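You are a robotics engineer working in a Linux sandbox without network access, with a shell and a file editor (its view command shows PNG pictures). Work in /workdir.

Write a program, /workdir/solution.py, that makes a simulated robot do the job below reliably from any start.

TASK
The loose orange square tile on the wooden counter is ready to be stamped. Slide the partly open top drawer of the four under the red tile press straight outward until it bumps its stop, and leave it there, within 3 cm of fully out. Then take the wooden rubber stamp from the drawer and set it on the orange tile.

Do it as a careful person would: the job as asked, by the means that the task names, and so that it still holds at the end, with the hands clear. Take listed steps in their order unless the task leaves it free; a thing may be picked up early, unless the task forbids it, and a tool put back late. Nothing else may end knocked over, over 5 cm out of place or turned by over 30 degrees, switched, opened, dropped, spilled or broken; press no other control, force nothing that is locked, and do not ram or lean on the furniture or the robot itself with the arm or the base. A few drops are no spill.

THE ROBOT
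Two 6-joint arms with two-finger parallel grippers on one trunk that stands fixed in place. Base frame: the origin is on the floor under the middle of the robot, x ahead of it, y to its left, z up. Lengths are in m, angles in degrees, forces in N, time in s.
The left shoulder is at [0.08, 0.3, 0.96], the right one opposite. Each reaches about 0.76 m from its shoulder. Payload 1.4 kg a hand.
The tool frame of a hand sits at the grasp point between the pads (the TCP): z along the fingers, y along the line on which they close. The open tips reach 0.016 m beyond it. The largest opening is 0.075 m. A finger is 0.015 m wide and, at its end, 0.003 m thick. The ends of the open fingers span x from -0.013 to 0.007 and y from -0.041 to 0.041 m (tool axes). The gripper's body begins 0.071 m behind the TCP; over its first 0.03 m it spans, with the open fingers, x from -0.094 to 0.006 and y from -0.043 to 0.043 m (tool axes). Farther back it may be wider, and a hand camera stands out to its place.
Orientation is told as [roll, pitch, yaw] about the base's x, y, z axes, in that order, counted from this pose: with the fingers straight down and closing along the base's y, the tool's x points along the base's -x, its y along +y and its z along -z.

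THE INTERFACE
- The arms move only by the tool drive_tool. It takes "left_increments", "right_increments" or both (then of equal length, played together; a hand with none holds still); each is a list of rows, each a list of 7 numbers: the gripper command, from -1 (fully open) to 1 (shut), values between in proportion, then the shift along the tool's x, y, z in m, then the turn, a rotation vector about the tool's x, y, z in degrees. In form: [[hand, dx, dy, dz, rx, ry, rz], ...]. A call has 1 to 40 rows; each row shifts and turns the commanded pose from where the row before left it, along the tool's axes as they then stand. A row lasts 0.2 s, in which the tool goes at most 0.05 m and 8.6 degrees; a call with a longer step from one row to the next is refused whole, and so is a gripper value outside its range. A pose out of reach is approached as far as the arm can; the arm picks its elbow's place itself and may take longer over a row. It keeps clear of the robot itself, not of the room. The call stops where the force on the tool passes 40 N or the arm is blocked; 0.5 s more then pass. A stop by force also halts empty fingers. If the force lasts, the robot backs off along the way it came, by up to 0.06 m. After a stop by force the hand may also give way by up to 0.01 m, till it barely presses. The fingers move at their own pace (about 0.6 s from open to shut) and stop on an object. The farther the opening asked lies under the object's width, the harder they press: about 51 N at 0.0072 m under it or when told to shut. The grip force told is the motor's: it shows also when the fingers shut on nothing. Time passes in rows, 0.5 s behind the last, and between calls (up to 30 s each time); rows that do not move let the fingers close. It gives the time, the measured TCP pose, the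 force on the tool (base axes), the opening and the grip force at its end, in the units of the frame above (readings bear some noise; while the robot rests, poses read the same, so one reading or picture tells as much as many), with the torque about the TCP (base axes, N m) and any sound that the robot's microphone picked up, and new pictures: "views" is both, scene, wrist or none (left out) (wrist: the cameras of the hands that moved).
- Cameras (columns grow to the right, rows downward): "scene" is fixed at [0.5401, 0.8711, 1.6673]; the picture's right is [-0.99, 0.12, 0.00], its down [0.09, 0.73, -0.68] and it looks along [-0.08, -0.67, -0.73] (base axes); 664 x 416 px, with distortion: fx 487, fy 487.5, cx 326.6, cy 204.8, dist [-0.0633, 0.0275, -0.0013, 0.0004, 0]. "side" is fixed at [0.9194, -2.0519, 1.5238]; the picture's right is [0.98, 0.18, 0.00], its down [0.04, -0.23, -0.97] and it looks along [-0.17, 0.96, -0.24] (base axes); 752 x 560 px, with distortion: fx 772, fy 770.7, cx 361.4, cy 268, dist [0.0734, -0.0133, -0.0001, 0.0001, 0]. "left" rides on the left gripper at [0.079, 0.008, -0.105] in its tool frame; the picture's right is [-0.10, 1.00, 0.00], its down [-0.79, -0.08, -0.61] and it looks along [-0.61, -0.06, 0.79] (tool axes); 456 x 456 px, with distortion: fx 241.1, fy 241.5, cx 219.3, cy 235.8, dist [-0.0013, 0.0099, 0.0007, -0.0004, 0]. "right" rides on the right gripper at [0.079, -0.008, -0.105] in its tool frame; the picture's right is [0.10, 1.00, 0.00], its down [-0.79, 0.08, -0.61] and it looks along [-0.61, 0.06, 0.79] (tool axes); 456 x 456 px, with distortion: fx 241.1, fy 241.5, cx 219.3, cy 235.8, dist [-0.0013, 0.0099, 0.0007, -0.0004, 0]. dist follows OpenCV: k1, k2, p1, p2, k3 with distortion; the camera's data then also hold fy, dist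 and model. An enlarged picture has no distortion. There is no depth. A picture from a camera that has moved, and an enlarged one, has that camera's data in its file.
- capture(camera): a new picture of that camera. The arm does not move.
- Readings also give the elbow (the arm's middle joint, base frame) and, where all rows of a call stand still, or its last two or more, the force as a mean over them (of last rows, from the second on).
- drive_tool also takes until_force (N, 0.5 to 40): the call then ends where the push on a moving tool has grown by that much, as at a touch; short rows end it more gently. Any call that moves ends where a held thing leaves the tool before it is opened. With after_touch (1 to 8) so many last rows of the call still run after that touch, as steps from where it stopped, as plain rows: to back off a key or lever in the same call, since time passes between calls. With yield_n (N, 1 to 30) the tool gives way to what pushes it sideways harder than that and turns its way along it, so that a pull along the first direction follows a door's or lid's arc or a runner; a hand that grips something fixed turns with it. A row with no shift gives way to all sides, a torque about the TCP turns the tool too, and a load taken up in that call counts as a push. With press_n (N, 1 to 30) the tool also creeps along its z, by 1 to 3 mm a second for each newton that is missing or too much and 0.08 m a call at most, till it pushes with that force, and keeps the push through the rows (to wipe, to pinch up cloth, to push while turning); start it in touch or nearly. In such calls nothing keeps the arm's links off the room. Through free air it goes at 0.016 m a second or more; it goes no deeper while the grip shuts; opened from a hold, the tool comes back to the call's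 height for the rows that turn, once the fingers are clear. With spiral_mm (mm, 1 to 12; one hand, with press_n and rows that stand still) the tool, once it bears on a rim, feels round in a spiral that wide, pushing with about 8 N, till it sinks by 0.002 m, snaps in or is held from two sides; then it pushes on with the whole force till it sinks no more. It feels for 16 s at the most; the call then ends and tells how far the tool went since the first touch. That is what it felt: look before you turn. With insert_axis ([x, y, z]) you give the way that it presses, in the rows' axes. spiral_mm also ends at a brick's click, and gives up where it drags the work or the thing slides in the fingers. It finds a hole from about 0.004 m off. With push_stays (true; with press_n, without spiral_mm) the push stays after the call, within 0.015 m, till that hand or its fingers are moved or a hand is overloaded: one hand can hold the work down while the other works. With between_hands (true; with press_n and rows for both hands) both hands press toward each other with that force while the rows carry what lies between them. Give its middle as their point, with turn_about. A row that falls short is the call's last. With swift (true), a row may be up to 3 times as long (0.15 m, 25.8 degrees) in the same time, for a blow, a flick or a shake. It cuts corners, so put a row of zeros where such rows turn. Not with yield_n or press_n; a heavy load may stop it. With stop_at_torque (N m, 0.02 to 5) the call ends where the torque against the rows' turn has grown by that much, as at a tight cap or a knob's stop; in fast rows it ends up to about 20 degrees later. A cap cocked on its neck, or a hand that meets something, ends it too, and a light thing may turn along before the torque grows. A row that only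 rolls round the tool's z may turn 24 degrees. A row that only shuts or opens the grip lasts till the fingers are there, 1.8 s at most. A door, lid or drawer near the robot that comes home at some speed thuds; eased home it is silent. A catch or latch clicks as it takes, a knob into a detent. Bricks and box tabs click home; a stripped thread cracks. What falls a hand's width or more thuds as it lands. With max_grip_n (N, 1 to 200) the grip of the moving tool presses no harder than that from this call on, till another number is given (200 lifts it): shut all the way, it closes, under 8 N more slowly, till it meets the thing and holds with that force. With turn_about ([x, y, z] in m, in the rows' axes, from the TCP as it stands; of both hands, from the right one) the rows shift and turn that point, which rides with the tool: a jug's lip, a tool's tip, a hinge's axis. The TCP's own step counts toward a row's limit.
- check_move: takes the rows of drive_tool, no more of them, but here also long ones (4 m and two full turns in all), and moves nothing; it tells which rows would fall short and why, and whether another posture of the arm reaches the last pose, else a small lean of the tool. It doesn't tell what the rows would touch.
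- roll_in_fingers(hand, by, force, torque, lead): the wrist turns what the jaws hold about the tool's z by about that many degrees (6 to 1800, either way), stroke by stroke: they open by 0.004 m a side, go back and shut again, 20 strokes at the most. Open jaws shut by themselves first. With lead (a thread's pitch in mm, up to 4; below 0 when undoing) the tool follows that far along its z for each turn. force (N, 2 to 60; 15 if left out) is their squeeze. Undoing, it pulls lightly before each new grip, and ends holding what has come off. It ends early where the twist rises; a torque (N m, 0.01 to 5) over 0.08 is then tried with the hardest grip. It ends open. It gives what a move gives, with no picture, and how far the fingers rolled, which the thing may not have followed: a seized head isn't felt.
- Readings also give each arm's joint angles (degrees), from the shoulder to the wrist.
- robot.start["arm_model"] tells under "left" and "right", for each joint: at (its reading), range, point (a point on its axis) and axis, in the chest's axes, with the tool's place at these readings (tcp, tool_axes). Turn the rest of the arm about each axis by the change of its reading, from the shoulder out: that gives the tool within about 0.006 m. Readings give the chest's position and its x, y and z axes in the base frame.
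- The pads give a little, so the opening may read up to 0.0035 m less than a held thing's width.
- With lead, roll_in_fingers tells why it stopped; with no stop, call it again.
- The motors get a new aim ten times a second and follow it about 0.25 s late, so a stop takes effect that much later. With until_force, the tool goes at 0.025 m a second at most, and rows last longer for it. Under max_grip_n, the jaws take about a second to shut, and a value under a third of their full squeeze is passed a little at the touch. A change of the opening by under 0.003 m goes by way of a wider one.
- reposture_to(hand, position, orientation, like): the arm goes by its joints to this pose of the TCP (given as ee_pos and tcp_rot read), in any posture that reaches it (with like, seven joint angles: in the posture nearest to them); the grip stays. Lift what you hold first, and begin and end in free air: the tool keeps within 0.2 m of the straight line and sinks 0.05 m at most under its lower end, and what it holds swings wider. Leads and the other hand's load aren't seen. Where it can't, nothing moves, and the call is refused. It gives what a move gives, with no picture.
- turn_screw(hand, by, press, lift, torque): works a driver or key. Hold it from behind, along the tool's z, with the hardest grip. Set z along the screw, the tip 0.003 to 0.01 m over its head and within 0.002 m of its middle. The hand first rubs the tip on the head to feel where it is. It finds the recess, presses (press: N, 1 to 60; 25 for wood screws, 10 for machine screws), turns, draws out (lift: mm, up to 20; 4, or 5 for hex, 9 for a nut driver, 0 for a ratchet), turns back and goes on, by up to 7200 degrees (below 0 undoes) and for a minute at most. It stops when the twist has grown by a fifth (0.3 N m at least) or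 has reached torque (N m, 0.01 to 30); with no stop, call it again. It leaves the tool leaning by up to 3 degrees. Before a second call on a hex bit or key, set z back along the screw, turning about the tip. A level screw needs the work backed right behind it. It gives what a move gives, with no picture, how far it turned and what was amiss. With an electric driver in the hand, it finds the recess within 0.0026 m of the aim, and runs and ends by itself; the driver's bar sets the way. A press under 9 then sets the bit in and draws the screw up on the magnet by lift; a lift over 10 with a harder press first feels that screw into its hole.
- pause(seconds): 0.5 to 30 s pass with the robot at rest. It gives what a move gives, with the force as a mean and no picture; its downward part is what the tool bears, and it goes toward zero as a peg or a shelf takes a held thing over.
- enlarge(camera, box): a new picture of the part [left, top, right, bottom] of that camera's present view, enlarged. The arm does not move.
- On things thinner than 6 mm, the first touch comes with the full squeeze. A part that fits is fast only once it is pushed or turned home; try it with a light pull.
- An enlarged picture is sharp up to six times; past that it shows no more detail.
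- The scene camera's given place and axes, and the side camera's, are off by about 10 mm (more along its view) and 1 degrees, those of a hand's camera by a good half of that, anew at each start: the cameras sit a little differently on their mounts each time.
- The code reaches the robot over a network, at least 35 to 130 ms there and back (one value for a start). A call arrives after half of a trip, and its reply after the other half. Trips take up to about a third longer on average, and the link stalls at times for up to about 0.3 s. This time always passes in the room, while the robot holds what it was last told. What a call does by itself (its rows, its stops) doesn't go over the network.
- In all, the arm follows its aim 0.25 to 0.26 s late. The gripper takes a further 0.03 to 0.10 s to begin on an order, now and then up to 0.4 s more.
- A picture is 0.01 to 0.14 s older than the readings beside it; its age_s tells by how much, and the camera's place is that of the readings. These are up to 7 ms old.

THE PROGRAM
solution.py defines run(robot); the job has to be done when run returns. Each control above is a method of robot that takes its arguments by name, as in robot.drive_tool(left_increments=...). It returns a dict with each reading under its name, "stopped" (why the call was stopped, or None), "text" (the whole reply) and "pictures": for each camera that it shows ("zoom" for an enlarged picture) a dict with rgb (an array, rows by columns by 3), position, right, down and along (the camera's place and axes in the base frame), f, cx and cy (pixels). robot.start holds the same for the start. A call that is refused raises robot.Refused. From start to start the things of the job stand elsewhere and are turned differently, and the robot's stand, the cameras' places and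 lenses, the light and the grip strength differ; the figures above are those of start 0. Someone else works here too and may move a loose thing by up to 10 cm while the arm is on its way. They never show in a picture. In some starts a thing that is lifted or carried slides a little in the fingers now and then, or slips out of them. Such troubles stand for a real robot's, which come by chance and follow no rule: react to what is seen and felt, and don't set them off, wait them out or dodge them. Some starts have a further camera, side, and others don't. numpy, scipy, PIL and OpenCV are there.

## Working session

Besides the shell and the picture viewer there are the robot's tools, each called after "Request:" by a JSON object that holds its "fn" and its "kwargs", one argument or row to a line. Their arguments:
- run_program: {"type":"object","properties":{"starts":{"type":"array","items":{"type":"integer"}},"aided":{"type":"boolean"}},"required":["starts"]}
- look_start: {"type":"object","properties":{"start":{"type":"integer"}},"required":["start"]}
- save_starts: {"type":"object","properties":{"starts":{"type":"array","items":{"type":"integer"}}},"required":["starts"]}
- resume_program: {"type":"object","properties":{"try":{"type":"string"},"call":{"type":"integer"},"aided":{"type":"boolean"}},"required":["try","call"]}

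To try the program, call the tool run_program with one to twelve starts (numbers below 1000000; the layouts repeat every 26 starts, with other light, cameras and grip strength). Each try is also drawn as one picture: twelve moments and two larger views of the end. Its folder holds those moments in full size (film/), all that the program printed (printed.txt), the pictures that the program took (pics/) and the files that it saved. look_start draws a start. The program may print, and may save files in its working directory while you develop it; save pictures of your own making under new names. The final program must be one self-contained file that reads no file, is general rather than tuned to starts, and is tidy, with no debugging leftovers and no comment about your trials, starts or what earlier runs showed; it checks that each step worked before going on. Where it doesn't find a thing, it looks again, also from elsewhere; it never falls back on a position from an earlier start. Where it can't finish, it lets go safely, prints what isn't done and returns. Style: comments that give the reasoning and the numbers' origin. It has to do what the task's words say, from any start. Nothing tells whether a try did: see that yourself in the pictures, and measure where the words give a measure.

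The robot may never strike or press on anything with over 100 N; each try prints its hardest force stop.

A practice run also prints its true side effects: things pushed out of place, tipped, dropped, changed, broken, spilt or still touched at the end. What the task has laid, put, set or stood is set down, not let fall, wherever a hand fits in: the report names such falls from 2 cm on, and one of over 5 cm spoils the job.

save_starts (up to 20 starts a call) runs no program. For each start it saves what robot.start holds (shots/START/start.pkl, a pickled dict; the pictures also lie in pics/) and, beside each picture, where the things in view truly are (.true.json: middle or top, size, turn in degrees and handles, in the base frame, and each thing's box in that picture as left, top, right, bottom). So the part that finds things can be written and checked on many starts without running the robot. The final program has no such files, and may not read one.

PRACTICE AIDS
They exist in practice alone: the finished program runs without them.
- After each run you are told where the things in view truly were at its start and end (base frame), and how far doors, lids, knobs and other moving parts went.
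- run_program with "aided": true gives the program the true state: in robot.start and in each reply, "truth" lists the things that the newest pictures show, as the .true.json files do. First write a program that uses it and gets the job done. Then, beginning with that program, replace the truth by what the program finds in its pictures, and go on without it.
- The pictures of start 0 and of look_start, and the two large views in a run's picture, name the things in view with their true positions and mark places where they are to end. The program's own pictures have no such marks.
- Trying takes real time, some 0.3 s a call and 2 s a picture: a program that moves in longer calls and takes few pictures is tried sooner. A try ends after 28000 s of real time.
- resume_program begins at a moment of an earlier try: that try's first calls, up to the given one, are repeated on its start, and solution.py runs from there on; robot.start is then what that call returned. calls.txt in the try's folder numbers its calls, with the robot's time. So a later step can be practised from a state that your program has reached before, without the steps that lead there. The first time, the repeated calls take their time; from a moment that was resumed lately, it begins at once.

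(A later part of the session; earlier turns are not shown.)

```bash
cd /workdir; cat src/c_arm.py src/d_plan.py
```

```text
# -------------------------------------------------------------------------------------------- arms

JOINTS = [0, 1, 3, 4, 5, 6]     # the third of the seven readings belongs to no joint
FULL_WIDTH = 0.075
# Friction leaves the joints 0.15, 0.8, 0.4, 0.4, 0.3 and 0.3 degrees behind their command, as
# measured in free moves. Three quarters of that is commanded ahead, which can't overshoot.
LAG = 0.75 * np.radians([0.15, 0.8, 0.4, 0.4, 0.3, 0.3])
# The usual size of an arm's errors, from many pictures: six joint offsets, a turn of the camera on
# the hand and a shift of the whole arm.
USUAL_ERRORS = np.r_[np.radians([0.7, 0.3, 0.2, 2.2, 1.8, 2.4, 0.4, 0.4, 0.2]), [0.006] * 3]


def angle_about(axis, start, end):
    return np.arctan2(np.cross(start, end) @ axis,
                      (start * end).sum(-1) - (start @ axis) * (end @ axis))


class Chain:
    """An arm's kinematics as the robot tells them, in the base frame, for many poses at once."""

    def __init__(self, start, hand):
        model = start['arm_model'][hand]
        chest, place = np.array(start['chest axes']).T, np.array(start['chest position'])
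        self.zero = np.radians(model['at'])[JOINTS]
        self.low, self.high = np.radians(model['range'])[JOINTS].T
        self.points = np.array(model['point'])[JOINTS] @ chest.T + place
        self.axes = unit(np.array(model['axis'])[JOINTS] @ chest.T)
        self.tcp = chest @ model['tcp'] + place
        self.tool = turn(turn_of(chest @ np.array(model['tool_axes']).T))
        last, along = self.points[5], self.axes[5]
        self.wrist = last + along * ((self.points[4] - last) @ along)

    def forward(self, joints):
        """The tool's position and axes, and where the joints are."""
        axes, shift, places = np.eye(3), np.zeros(joints.shape[:-1] + (3,)), []
        for i, point in enumerate(self.points):
            places.append(axes @ point + shift)
            axes = axes @ about(self.axes[i], joints[..., i] - self.zero[i])
            shift = places[-1] - axes @ point
        return axes @ self.tcp + shift, axes @ self.tool, np.stack(places, -2)

    def inverse(self, position, axes):
        """Joint angles with the elbow up; a pose too far off gets a straight arm.

        The first joint turns the arm's plane toward the wrist, three parallel joints work in that
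        plane, and the last two, whose axes meet at the wrist, swing and roll the tool.
        """
        foot, shoulder, elbow, forearm = self.points[:4]
        across = self.axes[1]
        wrist = position + axes @ (self.tool.T @ (self.wrist - self.tcp)) - foot
        first = angle_about(self.axes[0], self.wrist - foot, wrist)
        back = about(self.axes[0], -first)
        wrist, axes = rotate(back, wrist) + foot, back @ axes
        pitch = angle_about(across, self.wrist - forearm, axes[..., 2])
        reach = wrist - about(across, pitch) @ (self.wrist - forearm) - shoulder
        upper, lower = elbow - shoulder, forearm - elbow
        cosine = length(reach) ** 2 - upper @ upper - lower @ lower
        cosine = np.clip(cosine / (2 * length(upper) * length(lower)), -1, 1)
        bend = np.arccos(cosine) - angle_about(across, upper, lower)
        lift = angle_about(across, upper + about(across, bend) @ lower, reach)
        axes = about(across, -pitch) @ axes
        swing = angle_about(self.axes[4], self.tool[:, 2], axes[..., 2])
        axes = about(self.axes[4], -swing) @ axes
        roll = angle_about(self.axes[5], self.tool[:, 0], axes[..., 0])
        joints = self.zero + np.stack([first, lift, bend, pitch - lift - bend, swing, roll], -1)
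        return (joints + np.pi) % (2 * np.pi) - np.pi

    def margin(self, joints):
        """Degrees to the nearest joint limit. An elbow under 20 degrees adds next to no reach."""
        room = np.degrees(np.minimum(joints - self.low, self.high - joints).min(-1))
        return np.minimum(room, np.degrees(joints[..., 2]) - 20)


class Arm:
    """One arm with its calibration. Until the furniture is found, poses are in the base frame."""

    def __init__(self, robot, hand):
        self.robot, self.hand = robot, hand
        self.chain = Chain(robot.start, hand)
        self.sightings = []                     # (joint readings, true position, true axes)
        self.misled = False                     # the newest sighting is at odds with the others
        self.set_errors(np.zeros(3), np.zeros(12))
        self.cast = None
        self.load = None                        # the stamp's pose in the tool frame while it is held
        self.grip = -1.0
        self.leaning = np.zeros(6)              # the way each joint last moved
        self.read(robot.start)
        picture = robot.start['pictures'][hand]
        self.first_view = View(picture, self.width)
        tool = Rotation.from_euler('xyz', robot.start[f'{hand}_tcp_rot'], degrees=True).as_matrix()
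        tool = tool @ np.diag([-1, 1, -1])
        self.mount = np.subtract(picture['position'], robot.start[f'{hand}_ee_pos']) @ tool
        self.mount_axes = turn(turn_of(
            tool.T @ np.c_[picture['right'], picture['down'], picture['along']]))

    def read(self, reply):
        self.joints = np.radians(reply[f'{self.hand}_joint angles'])[JOINTS]
        self.width = reply[f'{self.hand}_width']

    def set_errors(self, stand, errors):
        """stand is the robot's x, y and yaw before the furniture; errors are as in USUAL_ERRORS."""
        self.errors = errors
        self.offsets, self.twist = errors[:6], turn(errors[6:9])
        self.base_axes, self.base = about(UP, stand[2]), np.r_[stand[:2], 0] + errors[9:]

    def pose(self, joints=None):
        """Where the tool truly is at these readings, or now."""
        joints = self.joints if joints is None else joints
        position, axes, _ = self.chain.forward(joints + self.offsets)
        return position @ self.base_axes.T + self.base, self.base_axes @ axes @ self.twist

    def solve(self, position, axes):
        """The readings at which the tool truly has this pose."""
        return self.chain.inverse((position - self.base) @ self.base_axes,
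                                  self.base_axes.T @ axes @ self.twist.T) - self.offsets

    def bearing(self, point):
        """The azimuth (degrees) in which a point lies from the shoulder."""
        x, y, _ = point - self.base - self.base_axes @ self.chain.points[1]
        return np.degrees(np.arctan2(y, x))

    def clearance(self, joints, boxes, width=FULL_WIDTH, load=None):
        """For each row of joints, the least distance of forearm, hand and load from the boxes."""
        fingers = both_fingers(FINGER, width).reshape(-1, 3)
        points = [fingers, PALM] + ([STAMP_POINTS @ load[1].T + load[0]] if load else [])
        points = np.vstack([*points, HAND_BALLS[:, :3]])
        radii = np.r_[np.zeros(len(points) - len(HAND_BALLS)), HAND_BALLS[:, 3], [0.042] * 5]
        radii[:len(fingers)][fingers[:, 2] > -0.005] = -0.007      # the tips have to get close
        gaps = []
        for part in np.array_split(joints, len(joints) // 500 + 1):
            position, axes = self.pose(part)
            places = self.chain.forward(part + self.offsets)[2] @ self.base_axes.T + self.base
            # The forearm, and the wrist's motor, which stands out beyond its joint.
            wrist = position + axes @ (self.chain.tool.T @ (self.chain.wrist - self.chain.tcp))
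            links = np.stack([*np.linspace(places[:, 2], places[:, 3], 4),
                              1.5 * places[:, 4] - 0.5 * wrist], 1)
            body = np.hstack([position[:, None] + points @ axes.transpose(0, 2, 1), links])
            body = body.astype(np.float32)
            gaps.append(np.min([(box_distance(body, box) - radii).min(1) for box in boxes], 0))
        return np.concatenate(gaps)

    def drive(self, rows, **options):
        """Play rows of (shift, turn in degrees). Returns why they were stopped, or None."""
        rows = [[self.grip, *map(float, row)] for row in rows]
        for first in range(0, len(rows), 40):
            reply = self.robot.drive_tool(**{f'{self.hand}_increments': rows[first:first + 40]},
                                          views='none', **options)
            self.read(reply)
            if reply['stopped']:
                return reply['stopped']
        return None

    def follow(self, path, step=0.035):
        """Move through rows of joints, easing in and out, by at most step a row.

        The increments are counted from where the arm is and not from its last command, so that
        each move takes out the error which the one before has left.
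        """
        path = np.vstack([self.joints, np.clip(path, self.chain.low, self.chain.high)])
        changes = np.diff(path, axis=0)
        knots = np.r_[0, np.cumsum(length(changes) + 1e-9)]
        for count in range(2, 400):
            marks = knots[-1] * (1 - np.cos(np.linspace(0, np.pi, count + 1))) / 2
            joints = np.array([np.interp(marks, knots, column) for column in path.T]).T
            position, axes, _ = self.chain.forward(joints)
            swings = length(turn_of(axes[1:] @ axes[:-1].transpose(0, 2, 1)))
            # Turns count on a lever of a third of a metre for the tool, a quarter for a joint.
            if max(length(np.diff(position, axis=0)).max(), swings.max() / 3,
                   np.abs(np.diff(joints, axis=0)).max() / 4) < step:
                break
        # The lead changes sides within 0.15 degrees of a joint's turning back.
        leanings = [self.leaning]
        for change in np.diff(joints, axis=0):
            leanings.append(np.clip(leanings[-1] + np.clip(change / 0.0013, -1, 1), -1, 1))
        position, axes, _ = self.chain.forward(joints + LAG * np.array(leanings))
        inverse = axes[:-1].transpose(0, 2, 1)
        self.leaning = leanings[-1]
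        return self.drive(np.c_[rotate(inverse, np.diff(position, axis=0)),
                                np.degrees(turn_of(inverse @ axes[1:]))])

    def straight(self, position, axes, start=None):
        """Rows of joints, a centimetre or so apart, on the straight way to a pose."""
        start = start or self.pose()
        swing = turn_of(axes @ start[1].T)
        count = int(max(length(position - start[0]) / 0.012, length(swing) / 0.06)) + 1
        shares = np.arange(1, count + 1)[:, None] / count
        return self.solve(start[0] + shares * (position - start[0]), turn(shares * swing) @ start[1])

    def settle(self, position, axes, tolerance, step=0.012):
        """Go straight to a pose nearby and correct until the tool is within tolerance of it."""
        for _ in range(6):
            stopped = self.follow(self.straight(position, axes), step)
            if stopped or length(self.pose()[0] - position) < tolerance:
                return stopped
        return None

    def slide(self, shift, step, **options):
        """Shift the tool in equal rows with no lead, as the calls that work by force expect."""
        count, before = int(length(shift) / step) + 1, self.joints
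        stopped = self.drive([[*(shift @ self.pose()[1] / count), 0, 0, 0]] * count, **options)
        self.leaning = np.clip(self.leaning + (self.joints - before) / 0.0013, -1, 1)
        return stopped

    def touch_down(self):
        """Creep straight down till the hand bears on something with 3 N more than its friction."""
        before = self.joints
        # 2 s at 16 mm a second or more cover the hover height.
        self.drive(np.zeros((10, 6)), press_n=3, insert_axis=list(map(float, -self.pose()[1][2])))
        self.leaning = np.clip(self.leaning + (self.joints - before) / 0.0013, -1, 1)

    def open_to(self, width):
        """Set the fingers' opening; at 0 they shut with their full force."""
        self.grip = 1 - 2 * width / FULL_WIDTH
        self.drive(np.zeros((3, 6)))

    def picture(self):
        """What the hand's camera shows, with the camera's pose as the calibration expects it."""
        # After a move the hand sways by up to 3 degrees for a second, which no reading shows.
        self.read(self.robot.pause(seconds=0.5))
        view = View(self.robot.capture(camera=self.hand)['pictures'][self.hand], self.width)
        position, axes = self.pose()
        view.eye, view.axes = position + axes @ self.mount, axes @ self.mount_axes
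        return view


def calibrate(arms, stand):
    """Fit the robot's stand and the arms' errors to the sightings. Returns the stand."""
    def misfit(x):
        misses = [x[3:] / np.tile(USUAL_ERRORS, len(arms))]
        for arm, errors in zip(arms, x[3:].reshape(len(arms), -1)):
            arm.set_errors(x[:3], errors)
            if arm.sightings:
                joints, positions, axes = map(np.array, zip(*arm.sightings))
                position, turned = arm.pose(joints)
                # Sightings agree with such a model to about 2 mm and 0.25 degrees.
                misses += [(position - positions).ravel() / 0.002,
                           turn_of(turned @ axes.transpose(0, 2, 1)).ravel() / 0.0044]
        return np.concatenate(misses)

    x = least_squares(misfit, np.concatenate([stand, *(arm.errors for arm in arms)]),
                      loss='soft_l1', f_scale=2, x_scale=0.01, max_nfev=12).x
    misfit(x)
    # What is left over at the newest sighting is taken out too: the next move starts there.
    for arm in arms:
        if arm.sightings:
            joints, position, axes = arm.sightings[-1]
            shift, twist = position - arm.pose(joints)[0], arm.pose(joints)[1].T @ axes
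            arm.base, arm.twist = arm.base + shift, arm.twist @ twist
            arm.misled = length(shift) > 0.015 or length(turn_of(twist)) > np.radians(2)
    return x[:3]


# ---------------------------------------------------------------------------------------- planning

PINCH = np.array([-0.003, 0, 0.004])    # the middle of the pads, in the tool frame
KNOB_WIDTH = 0.05       # fingers this far apart pass the knob by 12 mm and stay slim
BAR_WIDTH = 0.056       # and this far apart they pass the handle, but not the one below
STAND_OFF = 0.06        # a grip is approached, and left, along the fingers over this distance
HOVER = 0.03            # the stamp is carried this high over the tile
LEAST_GAP = 0.006       # twice the calibrated arm's usual error
SPINS = about(UP, np.radians(np.arange(0, 360, 5)))


def obstacles(opening, tile):
    boxes = [*furniture_boxes(opening), *PRESS_PARTS]
    if tile:
        half = TILE_SIDE / 2 * np.abs(tile[1][0]).sum()
        boxes.append([*(tile[0][:2, None] + [-half, half]), (COUNTER_Z, TILE_Z)])
    return np.array(boxes)


def between(*stops):
    """Rows of joints at most 3 degrees apart through these rows."""
    return np.vstack([np.linspace(a, b, int(np.abs(b - a).max() / 0.05) + 2)
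                      for a, b in zip(stops, stops[1:])])


def plan_route(arm, goal, boxes):
    """A clear way in the joints to goal: direct if that will do, else by one or two stops."""
    def gaps(path):
        return arm.clearance(path, boxes, arm.width, arm.load)

    needed = min(0.025, gaps(np.array([arm.joints, goal])).min() - 0.003)
    position, axes = arm.pose()
    back = arm.solve(position - 0.05 * axes[:, 2] + 0.03 * UP, axes)
    chance = np.random.default_rng(0)
    detours = (arm.joints + goal) / 2 + chance.normal(0, 0.3, (300, 6)) * chance.random((300, 1))
    detours = detours[(arm.chain.margin(detours) > 2)]
    detours = detours[gaps(detours) > 0.04]
    detours = detours[np.argsort(length(detours - arm.joints) + length(detours - goal))][:40]
    for stops in [[], [back], *([*first, stop] for stop in detours for first in ([], [back]))]:
        path = np.clip(between(arm.joints, *stops, goal), arm.chain.low, arm.chain.high)
        if gaps(path).min() > needed:
            return path
    return None


def viewpoints(arm, target, boxes):
    """Rows of joints from which the camera sees target, the best first, each well apart."""
    azimuth, dip, distance = grid(steps(75, 15), np.arange(35, 86, 10), [0.24, 0.3, 0.36, 0.44]).T
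    axes = pointing(arm.bearing(target) + azimuth, dip)
    # The part of the picture that the fingers leave free is centred 15 degrees off the tool's z.
    sight = axes @ [-np.sin(np.radians(15)), 0, np.cos(np.radians(15))]
    eyes = target - distance[:, None] * sight
    joints = arm.solve(eyes - axes @ arm.mount, axes)
    usable = (arm.chain.margin(joints) > 4) & ~hidden(target + 0.01 * UP, eyes, boxes)
    usable[usable] = arm.clearance(joints[usable], boxes, arm.width, arm.load) > 0.04
    cost = np.abs(azimuth) / 30 + np.abs(dip - 65) / 15 + np.abs(distance - 0.3) / 0.06
    # The stamp's knob can't be told from the press behind it.
    knob = target + 0.035 * UP
    cost += 3 * hidden(knob, 2 * knob - eyes, np.add([PRESS_BASE], [-0.015, 0.015]))
    while usable.any():
        best = np.where(usable, cost, np.inf).argmin()
        yield joints[best]
        usable &= length(eyes - eyes[best]) > 0.13


def plan_pull(arm, opening, boxes):
    """The tool's axes and the place along the bar that keep the whole pull well in reach.

    The fingers close across the bar. Returns them with the bar's y, or None.
    """
    dip, skew, roll, y = grid(np.arange(15, 41, 5), steps(20, 10), [90, -90], steps(0.04, 0.02)).T
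    axes = pointing(0, dip, roll) @ about(LEFT, np.radians(skew))
    stroke = np.linspace(opening - 0.01, TRAVEL + 0.02, 6)[:, None, None]
    bar = np.c_[0 * y, y, 0 * y + HANDLE_Z] - stroke * INWARD
    joints = arm.solve((bar - axes @ PINCH).reshape(-1, 3), np.tile(axes, (len(stroke), 1, 1)))
    joints = joints.reshape(len(stroke), -1, 6)
    margin = arm.chain.margin(joints).min(0)
    margin[np.abs(np.diff(joints, axis=0)).max((0, 2)) > 1.5] = -1      # a joint would wrap round
    usable = (margin > 3) & (arm.clearance(joints[1], boxes[:len(FIXED_BOXES)], BAR_WIDTH) > 0.02)
    if not usable.any():
        return None
    merit = np.minimum(margin, 20) - 0.2 * np.abs(skew) - 0.1 * np.abs(dip - 25) - 50 * np.abs(y)
    best = np.where(usable, merit, -np.inf).argmax()
    return axes[best], y[best]


def knob_grip(stamp, axes):
    """Where the tool, with these axes, holds the stamp by the widest part of its knob."""
    return stamp[0] + stamp[1] @ KNOB - axes @ PINCH


def lifted(position, axes):
    """The stamp leaves the way the hand came, which is known to be clear, and a little higher."""
    return position - 0.03 * axes[:, 2] + 0.008 * UP, axes


def holding(load, foot, stamp_axes):
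    """The tool's pose that gives the held stamp this pose."""
    axes = stamp_axes @ load[1].T
    return foot - axes @ load[0], axes


def upright(stamp_axes):
    return stamp_axes[2, 2] > 0.9


def standing_places(arm, tile):
    """The stamp upright in the tile's middle or, for an arm at full stretch, nearer the robot.

    A place is where the stamp's foot goes, with all the axes that the stamp may have there. It
    stays wholly on the tile up to 26 mm from the middle.
    """
    away = about(UP, np.radians(arm.bearing(tile[0]))) @ INWARD
    return [(tile[0] - shift * away, SPINS) for shift in (0, 0.012, 0.022)]


def turning_places(arm, stamp, tile):
    """Places for a lying stamp from which it is easier to stand up, the best first.

    The hand has to come from the knob's end for that, so the knob should point out of the drawer
    or, on the tile, at the arm. Later places turn it only part of the way.
    """
    foot, axes = stamp
    if upright(axes):
        return []
    toward_arm = about(UP, np.radians(arm.bearing(tile[0]))) @ -INWARD
    spots = [(tile[0] - 0.02 * toward_arm, toward_arm)]
    if foot[2] < COUNTER_Z:
        # 0.1 m before the counter's edge the hand has room to turn.
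        spots.insert(0, (np.array([-0.1, 0.05, FLOOR_Z]), -INWARD))
    turned, height, places = SPINS @ axes, -(STAMP_POINTS @ axes[2]).min(), []
    for limit, (spot, way) in product((20, 45, 70, 95, 120), spots):
        askew = np.degrees(np.abs(angle_about(UP, turned[..., 2], way)))
        if askew[0] > limit + 15 or (limit == 20 and length(foot - spot) > 0.05):
            places.append((spot + height * UP, turned[askew < limit]))
    return places


def plan_set_down(arm, start, load, place, boxes):
    """The stamp's axes with which it can be set down in this place and left, the best first."""
    position, axes = holding(load, *place)
    joints = [arm.solve(position + shift, axes)
              for shift in (0, HOVER * UP, -STAND_OFF * axes[..., 2])]
    margin = np.min([arm.chain.margin(one) for one in joints], 0)
    usable = np.flatnonzero((margin > 2) & (axes[:, 2, 2] < -0.3))
    if not len(usable):
        return []
    gap = np.min([arm.clearance(one[usable], boxes, KNOB_WIDTH) for one in joints], 0)
    merit = 500 * np.minimum(gap, 0.03) + np.minimum(margin[usable], 10)
    merit -= 4 * length(joints[1][usable] - start)
    order = np.argsort(-merit)
    return list(place[1][usable[order][gap[order] > LEAST_GAP]])


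def plan_carry(arm, start, load, place, boxes):
    """A way from the joints start to just over the place, or None.

    The stamp comes out from under the counter first, then rises, and crosses the counter low. So
    it is never far over the drawer or the counter, and never over the floor.
    """
    position, axes = arm.pose(start)
    foot, stamp_axes, spot = position + axes @ load[0], axes @ load[1], place[0]
    for goal_axes in plan_set_down(arm, start, load, place, boxes)[:6]:
        needed = min(0.012, arm.clearance(start[None], boxes, 2 * KNOB_RADIUS, load)[0] - 0.003)
        hover = holding(load, spot + HOVER * UP, goal_axes)
        swing = turn_of(goal_axes @ stamp_axes.T)
        for out, share, extra in grid([0.07, 0.11, 0.15], [0.6, 0.2, 1], [0, 0.03]):
            front = np.r_[min(foot[0], -out) if foot[2] < COUNTER_Z - 0.04 else foot[0], foot[1:]]
            above = np.r_[front[:2], max(spot[2] + HOVER, foot[2]) + extra]
            if foot[2] < spot[2] - 0.05:
                above[1] += share * (np.clip(spot[1], -0.16, 0.16) - foot[1])
            stops = [holding(load, front, stamp_axes),
                     holding(load, above, turn(share * swing) @ stamp_axes), hover]
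            stops = np.clip([arm.solve(*stop) for stop in stops],
                            arm.chain.low + 0.02, arm.chain.high - 0.02)
            path = between(start, *stops)
            # The stamp is never tipped by much more than it has to be.
            tilt = np.arccos(np.clip((arm.pose(path)[1] @ load[1])[:, 2] @ goal_axes[2], -1, 1))
            if (tilt.max() < tilt[0] + 0.4
                    and arm.clearance(path, boxes, 2 * KNOB_RADIUS, load).min() > needed):
                return path
    return None


def knob_grips(arm, stamp, boxes):
    """Tool axes with which the knob can be approached and gripped, the best first.

    The gripper's body stands out 94 mm on one side and the camera 100 mm on the other. Under the
    counter's edge that often leaves only grips with the camera on top and the fingers closing on
    a slant, so all directions are tried.
    """
    axes = pointing(*grid(np.arange(0, 360, 5), np.arange(20, 86, 5), np.arange(0, 360, 7.5)).T)
    slant = np.degrees(np.arcsin(np.minimum(np.abs(axes[..., 1] @ stamp[1][:, 2]), 1)))
    # On a steeper slant the fingers push the stamp round, which only a lying one may be.
    usable = slant < (35 if upright(stamp[1]) else 55)
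    axes, slant = axes[usable], slant[usable]
    position = knob_grip(stamp, axes)
    joints = [arm.solve(position - back * axes[..., 2], axes) for back in (0, STAND_OFF)]
    margin = np.min([arm.chain.margin(one) for one in joints], 0)
    usable = np.flatnonzero((margin > 2) & (length(joints[0] - joints[1]) < 1.5))
    if not len(usable):
        return []
    gap = np.min([arm.clearance(one[usable], boxes, KNOB_WIDTH) for one in joints], 0)
    # A millimetre of room, up to 22, is worth as much as 2.5 degrees less slant.
    merit = 1000 * np.minimum(gap, 0.022) + 0.5 * np.minimum(margin[usable], 10) - 0.4 * slant[usable]
    order = np.argsort(-merit)
    return axes[usable[order][gap[order] > LEAST_GAP]]


def plan_grip(arm, stamp, places, boxes):
    """The first of the places that the stamp can be brought to, and the best tool axes for that."""
    grips = {}
    for axes in knob_grips(arm, stamp, boxes):
        # Grips that differ only by a turn about the knob are all set down the same way.
        grips.setdefault(tuple(np.round(20 * stamp[1][:, 2] @ axes)), axes)
    for place, axes in product(places, grips.values()):
        position = knob_grip(stamp, axes)
        load = (stamp[0] - position) @ axes, axes.T @ stamp[1]
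        if plan_carry(arm, arm.solve(*lifted(position, axes)), load, place, boxes) is not None:
            return place, axes
    raise Unfinished('the stamp is out of reach')
```

```bash
cd /workdir; cat src/e_job.py; cat dev/tail.py; cat dev/drop.py; cat dev/sh.sh
```

```text
# ----------------------------------------------------------------------------------------- the job

CLEAR_FIT = 0.33        # edges that lie right have a mean strength of 0.45 or more, others 0.2
SMALL_TURNS = turn(grid(*[steps(0.04, 0.01)] * 3))
LARGE_TURNS = turn(grid(*[steps(0.16, 0.027)] * 3))      # an uncalibrated hand can be 7 degrees off


class Job:
    def __init__(self, robot):
        self.left, self.right = self.arms = Arm(robot, 'left'), Arm(robot, 'right')
        self.stand = None           # the robot's x, y and yaw, once the furniture is found
        self.opening = TRAVEL / 4   # a partly open drawer, until it is measured
        self.bumped = False
        self.tile = self.stamp = None
        self.tile_is_fresh = False  # the tile has been seen since the stamp set off toward it
        self.taken_from = None      # the place from which the held stamp was taken
        self.trail = []             # the left arm's joints since then
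        self.left_to_do = 'the drawer is not out at its stop and the stamp is not on the tile'

    @property
    def boxes(self):
        return obstacles(self.opening, self.tile)

    # ------------------------------------------------------------------------------------ looking

    def note(self, arm, view):
        """Add the hand's pose, as this view shows it, to the calibration, if it fits the rest."""
        axes = view.axes @ arm.mount_axes.T
        arm.sightings.append((arm.joints, view.eye - axes @ arm.mount, axes))
        self.stand = calibrate(self.arms, self.stand)
        if not arm.misled or len(arm.sightings) < 3:
            return True
        arm.sightings.pop()
        self.stand = calibrate(self.arms, self.stand)
        return False

    def look(self, arm, measure=False):
        """Take a picture and find the camera's pose in it; with measure, the drawer's opening too.

        A picture with too few edges in it keeps the pose that the calibration expects.
        """
        view = arm.picture()
        view.mask_hand(arm.mount, arm.mount_axes)
        expected = view.eye, view.axes
        if arm.sightings:
            view.axes = room_axes(view, view.axes, SMALL_TURNS, 0.015)
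        else:
            view.axes = room_axes(view, view.axes, LARGE_TURNS, 0.06)
            view.eye = search_eye(view, [view.eye])[1]
        view.opening = None
        if measure and fit_edges(view, FIXED_EDGES, furniture_boxes(self.opening), 0.006) > CLEAR_FIT:
            view.opening = find_opening(view, np.arange(0, TRAVEL + 0.03, 0.002))
            self.opening = self.opening if view.opening is None else view.opening
        boxes = furniture_boxes(self.opening)
        if not (fit_edges(view, furniture_edges(self.opening), boxes, 0.006) > CLEAR_FIT
                and self.note(arm, view)):
            view.eye, view.axes = expected
        if arm.cast is None:
            arm.cast = colour_cast(view, boxes)
        if arm.cast is not None:
            view.cast = arm.cast
        return view

    def go(self, arm, goal):
        """Move by a clear way to the joints goal. Returns whether the arm got there."""
        boxes = self.boxes
        if self.stamp and not arm.load:
            points = STAMP_POINTS @ self.stamp[1].T + self.stamp[0]
            boxes = np.vstack([boxes, [np.c_[points.min(0), points.max(0)]]])
        path = plan_route(arm, goal, boxes)
        return path is not None and not arm.follow(path)

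    def views_of(self, arm, targets, rounds=3, **options):
        """Pictures of each target in turn, each round from elsewhere."""
        places = [viewpoints(arm, np.array(target), self.boxes) for target in targets]
        for _ in range(rounds):
            for place in places:
                goal = next(place, None)
                if goal is not None and self.go(arm, goal):
                    yield self.look(arm, **options)

    def find_furniture(self):
        """Raise both hands and look ahead, then further to either side, till the drawers show."""
        for arm in self.arms:
            position, axes = arm.pose()
            # Straight up and a little back: the hands start level with the counter.
            arm.follow(arm.straight(position + [-0.03, 0, 0.12], axes))
        for side in (0, 25, -25, -50):
            # The left camera looks down on a counter; the right one, lower, across at its front.
            self.left.follow(self.left.solve(np.array([0.42, 0.3, 1.1]), pointing(side - 5, 52)))
            self.right.follow(self.right.solve(np.array([0.42, -0.2, 1]), pointing(side + 35, 48)))
            for arm in self.arms:
                arm.mount = find_mount([arm.first_view, arm.picture()], arm.mount, arm.mount_axes)
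            if any(self.recognise(arm) for arm in (self.right, self.left)):
                return
        raise Unfinished('the drawers under the press were not found')

    def recognise(self, arm):
        """Search this hand's picture for the furniture, wherever it stands and however turned."""
        view = arm.picture()
        view.mask_hand(arm.mount, arm.mount_axes)
        eye, axes = view.eye, view.axes
        tilts = turn(grid(steps(0.135, 0.027), steps(0.135, 0.027), [0]))
        turns = about(UP, steps(np.pi / 4, 0.027))[:, None] @ tilts
        upright = room_axes(view, axes, turns.reshape(-1, 3, 3), np.inf)
        # Edges fix the turn only up to quarter turns; the camera faces the front in two of them.
        cells = grid(np.arange(-0.85, -0.1, 0.1), np.arange(-0.65, 0.7, 0.1), [eye[2]])
        found = []
        for view.axes in about(UP, np.arange(4) * np.pi / 2) @ upright:
            if view.axes[0, 2] > 0:
                found.append((*search_eye(view, cells), view.axes))
        _, view.eye, view.axes = max(found, key=lambda one: one[0])
        if fit_edges(view, FIXED_EDGES, furniture_boxes(self.opening), 0.006) < CLEAR_FIT:
            return False
        yaw = turn_of(view.axes @ axes.T)[2]
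        self.stand = np.r_[(view.eye - about(UP, yaw) @ eye)[:2], yaw]
        self.note(arm, view)
        return True

    def measure_drawer(self):
        """Measure the opening with the right camera, from where it is or else from elsewhere."""
        if self.look(self.right, measure=True).opening is None:
            front = [(FACE_X - self.opening, 0, HANDLE_Z + 0.08)]
            if all(view.opening is None for view in self.views_of(self.right, front, measure=True)):
                raise Unfinished('the top drawer was not found')

    def spot_tile(self, view):
        tile = find_tile(view, furniture_boxes(self.opening))
        if tile:
            self.tile, self.tile_is_fresh = tile, True
        return tile is not None

    def spot_stamp(self, view):
        stamp = find_stamp(view, self.opening, self.tile, self.stamp)
        self.stamp = stamp or self.stamp
        return stamp is not None

    def seek_tile(self):
        """Look where the tile was last seen, then along the counter."""
        targets = [self.tile[0]] if self.tile else []
        targets += [(0.12, y, TILE_Z) for y in (0.18, -0.05)] + [(0.3, 0.2, TILE_Z)]
        if not any(self.spot_tile(view) for view in self.views_of(self.left, targets)):
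            raise Unfinished('the orange tile was not found')

    def confirm_stamp(self):
        """Look from one place after another till a view agrees with the stamp's last pose."""
        for view in self.views_of(self.left, [self.stamp[0] + 0.02 * UP]):
            foot, axes = self.stamp
            tile_seen = self.spot_tile(view)
            if (self.spot_stamp(view) and length(self.stamp[0] - foot) < 0.025
                    and self.stamp[1][:, 2] @ axes[:, 2] > 0.9):
                if foot[2] > COUNTER_Z - 0.02 and not tile_seen:
                    self.seek_tile()
                return True
        return False

    def seek_stamp(self):
        """Look where the stamp was last seen, then all over the drawer and on the counter."""
        if self.stamp and self.confirm_stamp():
            return
        targets = [(x, y, FLOOR_Z + 0.02) for x in (-0.06, -0.25) for y in (0.1, -0.1)]
        targets += [(0.1, y, TILE_Z) for y in (0.2, -0.05)]
        if not any(self.spot_stamp(view) for view in self.views_of(self.left, targets)):
            raise Unfinished('the stamp was not found')
        self.confirm_stamp()

    # --------------------------------------------------------------------------------- the drawer

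    def drawer_is_out(self):
        """The stop has been felt, and the drawer is seen within half of the 3 cm that are allowed."""
        return self.bumped and self.opening > TRAVEL - 0.015

    def open_drawer(self):
        for _ in range(4):
            if self.drawer_is_out():
                return
            if self.grip_handle():
                self.pull()
            self.release_handle()
            self.rest_right_hand()
            self.measure_drawer()
        if not self.drawer_is_out():
            raise Unfinished('the drawer would not come out')

    def grip_handle(self):
        arm = self.right
        plan = plan_pull(arm, self.opening, self.boxes)
        if plan is None:
            raise Unfinished("the drawer's handle is out of reach")
        axes, y = plan

        def short_of_bar(distance):
            return [-self.opening, y, HANDLE_Z] - axes @ (PINCH + distance * UP)

        arm.open_to(BAR_WIDTH)
        if not self.go(arm, arm.solve(short_of_bar(0.13), axes)):
            return False
        self.look(arm, measure=True)
        if arm.settle(short_of_bar(STAND_OFF), axes, 0.01, 0.025):
            return False
        self.look(arm)
        if arm.settle(short_of_bar(0.02), axes, 0.006) or arm.settle(short_of_bar(0), axes, 0.003):
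            return False
        arm.open_to(0)
        return 0.007 < arm.width < 0.018        # the bar is 12 mm thick

    def pull(self):
        """Pull briskly, giving way sideways, to 25 mm short of the stop; then creep up to it."""
        arm = self.right
        start = arm.pose()[0][0] + self.opening
        if TRAVEL - self.opening > 0.03:
            arm.slide((self.opening + 0.025 - TRAVEL) * INWARD, 0.015, yield_n=8)
        for _ in range(4):
            self.opening = start - arm.pose()[0][0]
            if self.opening < TRAVEL - 0.06 or arm.width < 0.007:
                return
            # 15 N is more than the runners and the joints' friction take.
            stopped = arm.slide(-0.04 * INWARD, 0.002, until_force=15)
            self.opening = start - arm.pose()[0][0]
            if stopped and arm.width > 0.007 and self.opening > TRAVEL - 0.01:
                self.bumped = True
                return

    def release_handle(self):
        arm = self.right
        arm.open_to(BAR_WIDTH)
        position, axes = arm.pose()
        clear = position - 0.045 * axes[:, 2]
        arm.follow(np.vstack([arm.straight(clear, axes),
                              arm.straight(clear + 0.12 * UP, axes, (clear, axes))]), 0.025)
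        arm.grip = -1.0

    def rest_right_hand(self):
        """By its shoulder it is out of the left arm's way and looks into the drawer."""
        arm = self.right
        rest = arm.base + arm.base_axes @ (arm.chain.points[1] + [0.28, -0.03, 0.12])
        x, y, _ = -self.opening / 3 * INWARD - rest
        if not self.go(arm, arm.solve(rest, pointing(np.degrees(np.arctan2(y, x)) - 15, 55))):
            raise Unfinished('the right hand could not leave the drawer')

    # ---------------------------------------------------------------------------------- the stamp

    def stamp_is_set(self):
        """Standing, with its whole foot on the tile."""
        foot, axes = self.stamp
        return (upright(axes) and abs(foot[2] - TILE_Z) < 0.015
                and min(inside_tile(foot + axes @ corner, self.tile) for corner in STAMP_BLOCK) > 0)

    def move_stamp(self):
        self.spot_stamp(self.look(self.right))
        if self.tile is None:
            self.seek_tile()
        self.seek_stamp()
        for _ in range(8):
            if self.stamp_is_set():
                return
            place = self.close_in()
            if place and self.take_knob():
                place = self.carry_to_tile() if upright(place[1][0]) else self.carry(place)
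                if place:
                    self.lower(place)
                self.put_back()
            self.leave_stamp()
            self.seek_stamp()
        if not self.stamp_is_set():
            raise Unfinished('the stamp would not stay on the tile')

    def close_in(self):
        """Bring the pads round the knob, with a look at each stage: the stamp may be moved.

        Returns the place that the grip is meant for, or None if the pads didn't get there.
        """
        arm = self.left
        arm.open_to(KNOB_WIDTH)
        for _ in range(4):
            planned = self.stamp
            # The last standing place is kept in reserve for a stamp that shifts in the fingers.
            places = standing_places(arm, self.tile)[:-1] + turning_places(arm, planned, self.tile)
            place, axes = plan_grip(arm, planned, places, self.boxes)
            if not self.go(arm, arm.solve(knob_grip(planned, axes) - STAND_OFF * axes[:, 2], axes)):
                return None
            for distance in (0.03, 0):
                if not self.spot_stamp(self.look(arm)):
                    return None
                if length(knob_grip(self.stamp, axes) - knob_grip(planned, axes)) > 0.012:
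                    break
                target = knob_grip(self.stamp, axes) - distance * axes[:, 2]
                if arm.settle(target, axes, 0.002 + distance / 15):
                    return None
            else:
                return place
        return None

    def take_knob(self):
        """Grip the knob and lift it clear. Returns whether the stamp came along."""
        arm = self.left
        position, axes = arm.pose()
        arm.open_to(0)
        if not 0.015 < arm.width < 0.034:       # the knob is 26 mm thick
            return False
        arm.load = (self.stamp[0] - position) @ axes, axes.T @ self.stamp[1]
        self.taken_from, self.trail = (self.stamp[0], self.stamp[1][None]), []
        return self.haul(arm.straight(*lifted(position, axes)), 0.01)

    def haul(self, path, step):
        """Move with the stamp and see how it then sits in the fingers. Returns if it still does."""
        arm = self.left
        arm.follow(path, step)
        self.trail += list(path[:length(path - arm.joints).argmin() + 1])
        if not self.still_held():
            return False
        view = self.look(arm)
        self.spot_tile(view)
        position, axes = arm.pose()
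        self.stamp = follow_held_stamp(view, (position + axes @ arm.load[0], axes @ arm.load[1]),
                                       axes[:, 1], self.opening, self.tile)
        arm.load = (self.stamp[0] - position) @ axes, axes.T @ self.stamp[1]
        return True

    def still_held(self):
        """If the fingers have shut, the stamp is taken to have fallen on what is beneath them."""
        arm = self.left
        if not arm.load:
            return False
        arm.open_to(0)
        if arm.width < 0.008:
            x, y, z = arm.pose()[0]
            self.stamp = np.array([x, y, COUNTER_Z if x > 0 and z > COUNTER_Z else FLOOR_Z]), np.eye(3)
            arm.load = None
        return arm.load is not None

    def carry(self, *places):
        """Bring the stamp just over the first of the places in reach. Returns that one, or None."""
        arm = self.left
        for place in places:
            path = plan_carry(arm, arm.joints, arm.load, place, self.boxes)
            if path is not None:
                return place if self.haul(path, 0.025) else None
        return None

    def carry_to_tile(self):
        """Bring the stamp upright over the tile, as seen from there. Returns the place, or None."""
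        arm = self.left
        # A tile that doesn't show may have been moved; it is looked for from higher up, all round.
        lookouts = [np.array([x, y, 0.05]) for x, y in
                    ((-0.07, 0), (0, 0.07), (0, -0.07), (0.07, 0), (-0.1, 0.1), (-0.1, -0.1))]
        self.tile_is_fresh = False
        for attempt in range(5):
            aimed_at = self.tile[0]
            place = self.carry(*standing_places(arm, self.tile))
            if not place:
                return None
            # Let go at a tilt of up to 30 degrees, it would still settle on its foot.
            if (self.tile_is_fresh and length(self.tile[0] - aimed_at) < 0.02
                    and self.stamp[1][2, 2] > np.cos(np.radians(10 + 3 * attempt))):
                return place[0] + self.tile[0] - aimed_at, place[1]
            while arm.load and lookouts and not self.tile_is_fresh:
                self.carry((place[0] + lookouts.pop(0), place[1]))
            if not (arm.load and self.tile_is_fresh):
                return None
        return None

    def put_back(self):
        """Take a stamp that is still in the hand back the way it came, and set it down there."""
        arm = self.left
        if arm.load:
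            arm.follow(np.array(self.trail[::-1])[:-2], 0.025)
        if self.still_held():
            self.lower(self.taken_from)

    def lower(self, place):
        """Bring the held stamp down in this place, turned no more than need be, till it rests."""
        arm = self.left
        foot, choices = place
        stamp = foot, choices[(choices * (arm.pose()[1] @ arm.load[1])).sum((1, 2)).argmax()]
        position, axes = holding(arm.load, *stamp)
        arm.settle(position + 0.012 * UP, axes, 0.004, 0.008)
        if self.still_held():
            arm.touch_down()
        if self.still_held():
            self.stamp, arm.load = stamp, None

    def leave_stamp(self):
        """Open the left hand and draw it back along the fingers, as far as that is clear."""
        arm = self.left
        arm.open_to(KNOB_WIDTH)
        position, axes = arm.pose()
        path = arm.straight(position - STAND_OFF * axes[:, 2], axes)
        gaps = arm.clearance(np.vstack([arm.joints, path]), self.boxes, KNOB_WIDTH)
        clear = np.logical_and.accumulate(gaps[1:] > min(gaps[0] - 0.003, 0.005))
        if clear.any():
            arm.follow(path[clear], 0.012)
        arm.grip = -1.0

    def run(self):
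        self.find_furniture()
        self.measure_drawer()
        self.spot_tile(self.look(self.left))
        self.open_drawer()
        self.left_to_do = 'the stamp is not on the tile'
        self.move_stamp()
        self.left_to_do = 'the drawer has come off its stop'
        self.measure_drawer()
        self.open_drawer()

    def let_go(self):
        """Leave nothing in the hands, and the hands clear of what they held."""
        self.put_back()
        if self.left.grip > -1:
            self.leave_stamp()
        if self.right.grip > -1:
            self.release_handle()


def run(robot):
    job = Job(robot)
    try:
        job.run()
        print('The drawer is out at its stop and the stamp stands on the tile.')
    except (Unfinished, robot.Refused) as trouble:
        print(f'Not done: {job.left_to_do}, because {trouble}.')
        with suppress(robot.Refused):
            job.let_go()


# ---- development hooks
import pickle as _pk, time as _tm, functools as _ft, traceback as _tb
np.set_printoptions(precision=3,suppress=True,linewidth=220)
_LOG=[]; _T=[0.]; _depth=[0]; _TRUE={}
def _dbg(*a):
    with open('dbg.txt','a') as f: print('%5.1f'%_T[0],' '*_depth[0],*a,file=f)
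class _Rob:
    def __init__(s,r): s.r=r; s.start=r.start; s.Refused=r.Refused; s.n=0; s.see(r.start)
    def see(s,r):
        t=r.get('truth',[]); t=t['things'] if isinstance(t,dict) else t
        for x in t: _TRUE[x['name']]=x
        if 'o' not in _TRUE and 'top counter drawer' in _TRUE:
            d=_TRUE['top counter drawer']; _TRUE['o']=np.array([*(np.array(d['handles'][0][:2])+d['now']*2**-.5),0])
    def __getattr__(s,k):
        def f(**kw):
            r=getattr(s.r,k)(**kw); s.n+=1; _T[0]=r.get('time_s',_T[0]); s.see(r); s.last=r if k!='capture' else getattr(s,'last',None)
            if r.get('stopped'): _dbg('STOP call',s.n,r['stopped'][:150],[r[h+'_force'] for h in('left','right') if h+'_increments' in kw])
            if 'sound' in r['text'] or 'heard' in r['text']: _dbg('SOUND',[l for l in r['text'].split('\n') if 'sound' in l or 'heard' in l])
            return r
        return f
_C45=about(UP,np.pi/4)
def _true(name):
    x=_TRUE.get(name)
    return '' if x is None or 'o' not in _TRUE else 'TRUE %s yaw %s tilt %s'%((np.array(x['centre'])-_TRUE['o'])@_C45,x['yaw']-45,x['tilt'])
def _ang(R):
    az=np.degrees(np.arctan2(R[1,2],R[0,2])); dip=np.degrees(-np.arcsin(R[2,2])); r=np.degrees(turn_of(pointing(az,dip).T@R)[2]); return 'az %.0f dip %.0f roll %.0f slant %.0f'%(az,dip,r,np.degrees(np.arcsin(R[2,1])))
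def _st(p): return None if p is None else 'mid %s tilt %.0f yaw %.0f'%(p[0]+p[1][:,2]*.0355,np.degrees(np.arccos(min(1,p[1][2,2]))),np.degrees(np.arctan2(p[1][1,0],p[1][0,0])))
def _wrap(owner,name,say,before=False):
    f=owner[name] if isinstance(owner,dict) else getattr(owner,name)
    def g(*a,**k):
        if before: _dbg('>',name); _depth[0]+=1
        t=_tm.process_time()
        try: r=f(*a,**k)
        finally: _depth[0]-=before
        s=say(r,*a,**k); t=_tm.process_time()-t
        if s is not None: _dbg(name,s,'(%.1fs)'%t if t>1 else '')
        return r
    owner.__setitem__(name,g) if isinstance(owner,dict) else setattr(owner,name,g)
_G=globals(); _S={}
_wrap(_G,'fit_edges',lambda r,*a,**k:_S.__setitem__('fit',r))
_wrap(StampMatch,'fit',lambda r,*a,**k:_S.__setitem__('ov',max(_S.get('ov',0),r[0])))
_pic=Arm.picture
def _picture(s):
    v=_pic(s); v.exp=(v.eye,v.axes); v.call=s.robot.n; return v
Arm.picture=_picture
def _look(v,job,arm,**k):
    _LOG.append(dict(call=v.call,hand=arm.hand,view={a:(b.astype(np.uint8) if a=='free' else b) for a,b in vars(v).items()},opening=job.opening,tile=job.tile,stamp=job.stamp,load=arm.load,pose=arm.pose(),true=dict(_TRUE),mount=(arm.mount,arm.mount_axes)))
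    return '%s #%d fit %.2f d %s mm %.1f deg op %s'%(arm.hand[0],v.call,_S['fit'],((v.eye-v.exp[0])*1000).round().astype(int),np.degrees(length(turn_of(v.axes@v.exp[1].T))),'%.3f'%v.opening if v.opening is not None else '')
_wrap(Job,'look',_look)
_wrap(Job,'recognise',lambda r,j,a:'%s %s fit %.2f'%(r,j.stand,_S['fit']))
_wrap(Job,'spot_stamp',lambda r,j,v:'%s ov %.2f %s %s'%(r,_S.pop('ov',0),_st(j.stamp) if r else '',_true('rubber stamp')))
_wrap(Job,'spot_tile',lambda r,j,v:'%s %s'%(j.tile[0],_true('terracotta tile')) if r else 'no')
_wrap(Job,'haul',lambda r,j,*a:'held %s w %.4f ov %.2f %s %s'%(r,j.left.width,_S.pop('ov',0),_st(j.stamp),_true('rubber stamp')))
_wrap(_G,'plan_carry',lambda r,a,*x:'None' if r is None and a.load else None)
_wrap(Arm,'touch_down',lambda r,a:'-> %s F %s %s | %s'%(a.pose()[0],a.robot.last['left_force'],_true('rubber stamp'),a.robot.last['text'][:100].replace('\n',' ')))
_wrap(Job,'note',lambda r,*a:None if r else 'REJECTED')
_wrap(Job,'go',lambda r,j,a,g:None if r else 'FAILED')
_wrap(_G,'plan_pull',lambda r,*a:r and '%s y %.2f'%(_ang(r[0]),r[1]))
_wrap(_G,'plan_grip',lambda r,a,s,sp,b,**k:'to %s %s %s gap %.3f q %s'%(r[0][0],len(r[0][1]),_ang(r[1]),a.clearance(a.solve(knob_grip(s,r[1]),r[1])[None],b,KNOB_WIDTH)[0],np.degrees(a.solve(knob_grip(s,r[1]),r[1])).round()))
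_wrap(Arm,'settle',lambda r,a,p,R,*x:'%s err %s mm %.1f deg'%(a.hand[0],((a.pose()[0]-p)*1000).round(1),np.degrees(length(turn_of(a.pose()[1]@R.T)))))
_wrap(Arm,'slide',lambda r,a,s,*x,**k:'%s %s -> %s F %s'%(a.hand[0],s,a.pose()[0],a.robot.last[a.hand+'_force']))
_wrap(Arm,'open_to',lambda r,a,w:'%s %.4f at %s %s'%(a.hand[0],a.width,a.pose()[0],_ang(a.pose()[1])) if w==0 and not a.load else None)
for _n in ('find_furniture','grip_handle','pull','release_handle','seek_stamp','seek_tile','close_in','carry_to_tile','put_back','lower','leave_stamp'):
    _wrap(Job,_n,lambda r,*a,**k:None,True)
_run=run
def run(robot):
    try: _run(_Rob(robot))
    except Exception: _dbg(_tb.format_exc()); raise
    finally: _pk.dump(_LOG,open('log.pkl','wb'))

# ---- drop injection (aided practice only)
_follow=Arm.follow; _D={'n':0}
def _dropping(s,path,step=0.035):
    if s.load:
        _D['n']+=1
        if _D['n']==2:
            u=(abs(hash(tuple(s.robot.start['left_joint angles']+s.robot.start['right_joint angles'])))%1000)/1000
            P=s.pose(path)[0]; d=np.r_[0,np.cumsum(length(np.diff(P,axis=0)))]; k=max(2,int(np.searchsorted(d,(.15+.7*u)*d[-1])))
            _follow(s,path[:k],step); _dbg('DROP at',s.pose()[0],u); s.open_to(.05); s.grip=1.0; return 'slipped'
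    return _follow(s,path,step)
Arm.follow=_dropping
#!/bin/sh
# sh.sh run [from]
echo "== $1"; sed -n "/${2:-> close_in}/,\$p" /workdir/runs/$1/dbg.txt | grep -v "spot_tile no" | sed 's/stopped in row/row/; s/the force on the tool changed by as much as was asked; the commanded pose now lies on the row.s line, as far along as th*/F/; s/  */ /g' | cut -c1-${3:-150}
```

```bash
cd /workdir; dev/sh.sh 015_start13 'DROP' 170 | head -70; ls runs/015_start13; cat runs/015_start13/printed.txt | tail -20
```

```text
== 015_start13
101.4 DROP at [-0.067 0.096 0.968] 0.419
102.7 SOUND ['heard: thud']
104.1 haul held False w 0.0000 ov 0.00 mid [-0.067 0.096 0.794] tilt 0 yaw 0 TRUE [ 0.018 -0.175 0.779] yaw 110.0 tilt 105 
104.1 > put_back
104.1 > leave_stamp
109.9 > seek_stamp
118.0 look l #62 fit 0.58 d [-2 -1 -3] mm 0.2 deg op 
118.0 spot_tile [0.079 0.196 0.921] TRUE [0.079 0.194 0.915] yaw 113.0 tilt 0 
118.0 spot_stamp False ov 0.00 TRUE [ 0.018 -0.175 0.779] yaw 110.0 tilt 105 
123.2 look l #65 fit 0.60 d [0 1 1] mm 0.5 deg op 
123.2 spot_stamp False ov 0.00 TRUE [ 0.018 -0.175 0.779] yaw 110.0 tilt 105 
128.4 look l #68 fit 0.57 d [-2 -1 0] mm 0.3 deg op 
128.4 spot_tile [0.081 0.19 0.921] TRUE [0.079 0.194 0.915] yaw 113.0 tilt 0 
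128.4 spot_stamp False ov 0.00 TRUE [ 0.018 -0.175 0.779] yaw 110.0 tilt 105 
132.4 look l #71 fit 0.58 d [1 1 0] mm 0.3 deg op 
132.4 spot_stamp False ov 0.00 TRUE [ 0.018 -0.175 0.779] yaw 110.0 tilt 105 
135.9 look l #74 fit 0.62 d [1 3 1] mm 0.5 deg op 
135.9 spot_stamp False ov 0.00 TRUE [ 0.018 -0.175 0.779] yaw 110.0 tilt 105 
140.3 look l #77 fit 0.63 d [ 2 -2 0] mm 0.6 deg op 
140.3 spot_stamp False ov 0.00 TRUE [ 0.018 -0.175 0.779] yaw 110.0 tilt 105 
143.8 look l #80 fit 0.67 d [-1 1 -2] mm 0.3 deg op 
143.8 spot_stamp False ov 0.53 TRUE [ 0.018 -0.175 0.779] yaw 110.0 tilt 105 
149.6 look l #83 fit 0.59 d [-5 -2 1] mm 0.8 deg op 
149.6 spot_stamp False ov 0.00 TRUE [ 0.018 -0.175 0.779] yaw 110.0 tilt 105 
153.5 look l #86 fit 0.62 d [ 2 4 -2] mm 0.6 deg op 
153.5 spot_stamp False ov 0.52 TRUE [ 0.018 -0.175 0.779] yaw 110.0 tilt 105 
158.2 look l #89 fit 0.60 d [ 0 -1 1] mm 0.3 deg op 
158.2 spot_stamp False ov 0.52 TRUE [ 0.018 -0.175 0.779] yaw 110.0 tilt 105 
163.3 look l #92 fit 0.64 d [ 0 1 -1] mm 0.3 deg op 
163.3 spot_stamp False ov 0.00 TRUE [ 0.018 -0.175 0.779] yaw 110.0 tilt 105 
168.6 look l #95 fit 0.71 d [1 0 1] mm 0.8 deg op 
168.6 spot_stamp False ov 0.00 TRUE [ 0.018 -0.175 0.779] yaw 110.0 tilt 105 
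172.1 look l #98 fit 0.69 d [1 1 0] mm 0.5 deg op 
172.1 spot_stamp False ov 0.00 TRUE [ 0.018 -0.175 0.779] yaw 110.0 tilt 105 
178.5 look l #101 fit 0.60 d [ 0 -3 -1] mm 1.3 deg op 
178.5 spot_stamp False ov 0.50 TRUE [ 0.018 -0.175 0.779] yaw 110.0 tilt 105 
183.2 look l #104 fit 0.65 d [-1 3 0] mm 0.8 deg op 
183.2 spot_stamp False ov 0.51 TRUE [ 0.018 -0.175 0.779] yaw 110.0 tilt 105 
187.1 look l #107 fit 0.56 d [-1 -2 2] mm 0.4 deg op 
187.1 spot_stamp False ov 0.00 TRUE [ 0.018 -0.175 0.779] yaw 110.0 tilt 105 
192.2 look l #110 fit 0.71 d [-1 2 -2] mm 0.7 deg op 
192.2 spot_stamp False ov 0.54 TRUE [ 0.018 -0.175 0.779] yaw 110.0 tilt 105 
196.5 look l #113 fit 0.65 d [ 0 -2 0] mm 0.5 deg op 
196.5 spot_stamp False ov 0.00 TRUE [ 0.018 -0.175 0.779] yaw 110.0 tilt 105 
201.2 look l #116 fit 0.68 d [ 0 0 -1] mm 0.4 deg op 
201.2 spot_stamp False ov 0.00 TRUE [ 0.018 -0.175 0.779] yaw 110.0 tilt 105 
208.1 look l #119 fit 0.59 d [-1 -3 1] mm 0.7 deg op 
208.1 spot_stamp False ov 0.00 TRUE [ 0.018 -0.175 0.779] yaw 110.0 tilt 105 
215.3 look l #122 fit 0.60 d [1 2 0] mm 0.2 deg op 
215.3 spot_stamp False ov 0.00 TRUE [ 0.018 -0.175 0.779] yaw 110.0 tilt 105 
215.3 > put_back
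calls.txt
dbg.txt
film
film.png
log.pkl
pics
printed.txt
solution.py
Not done: the stamp is not on the tile, because the stamp was not found.
```

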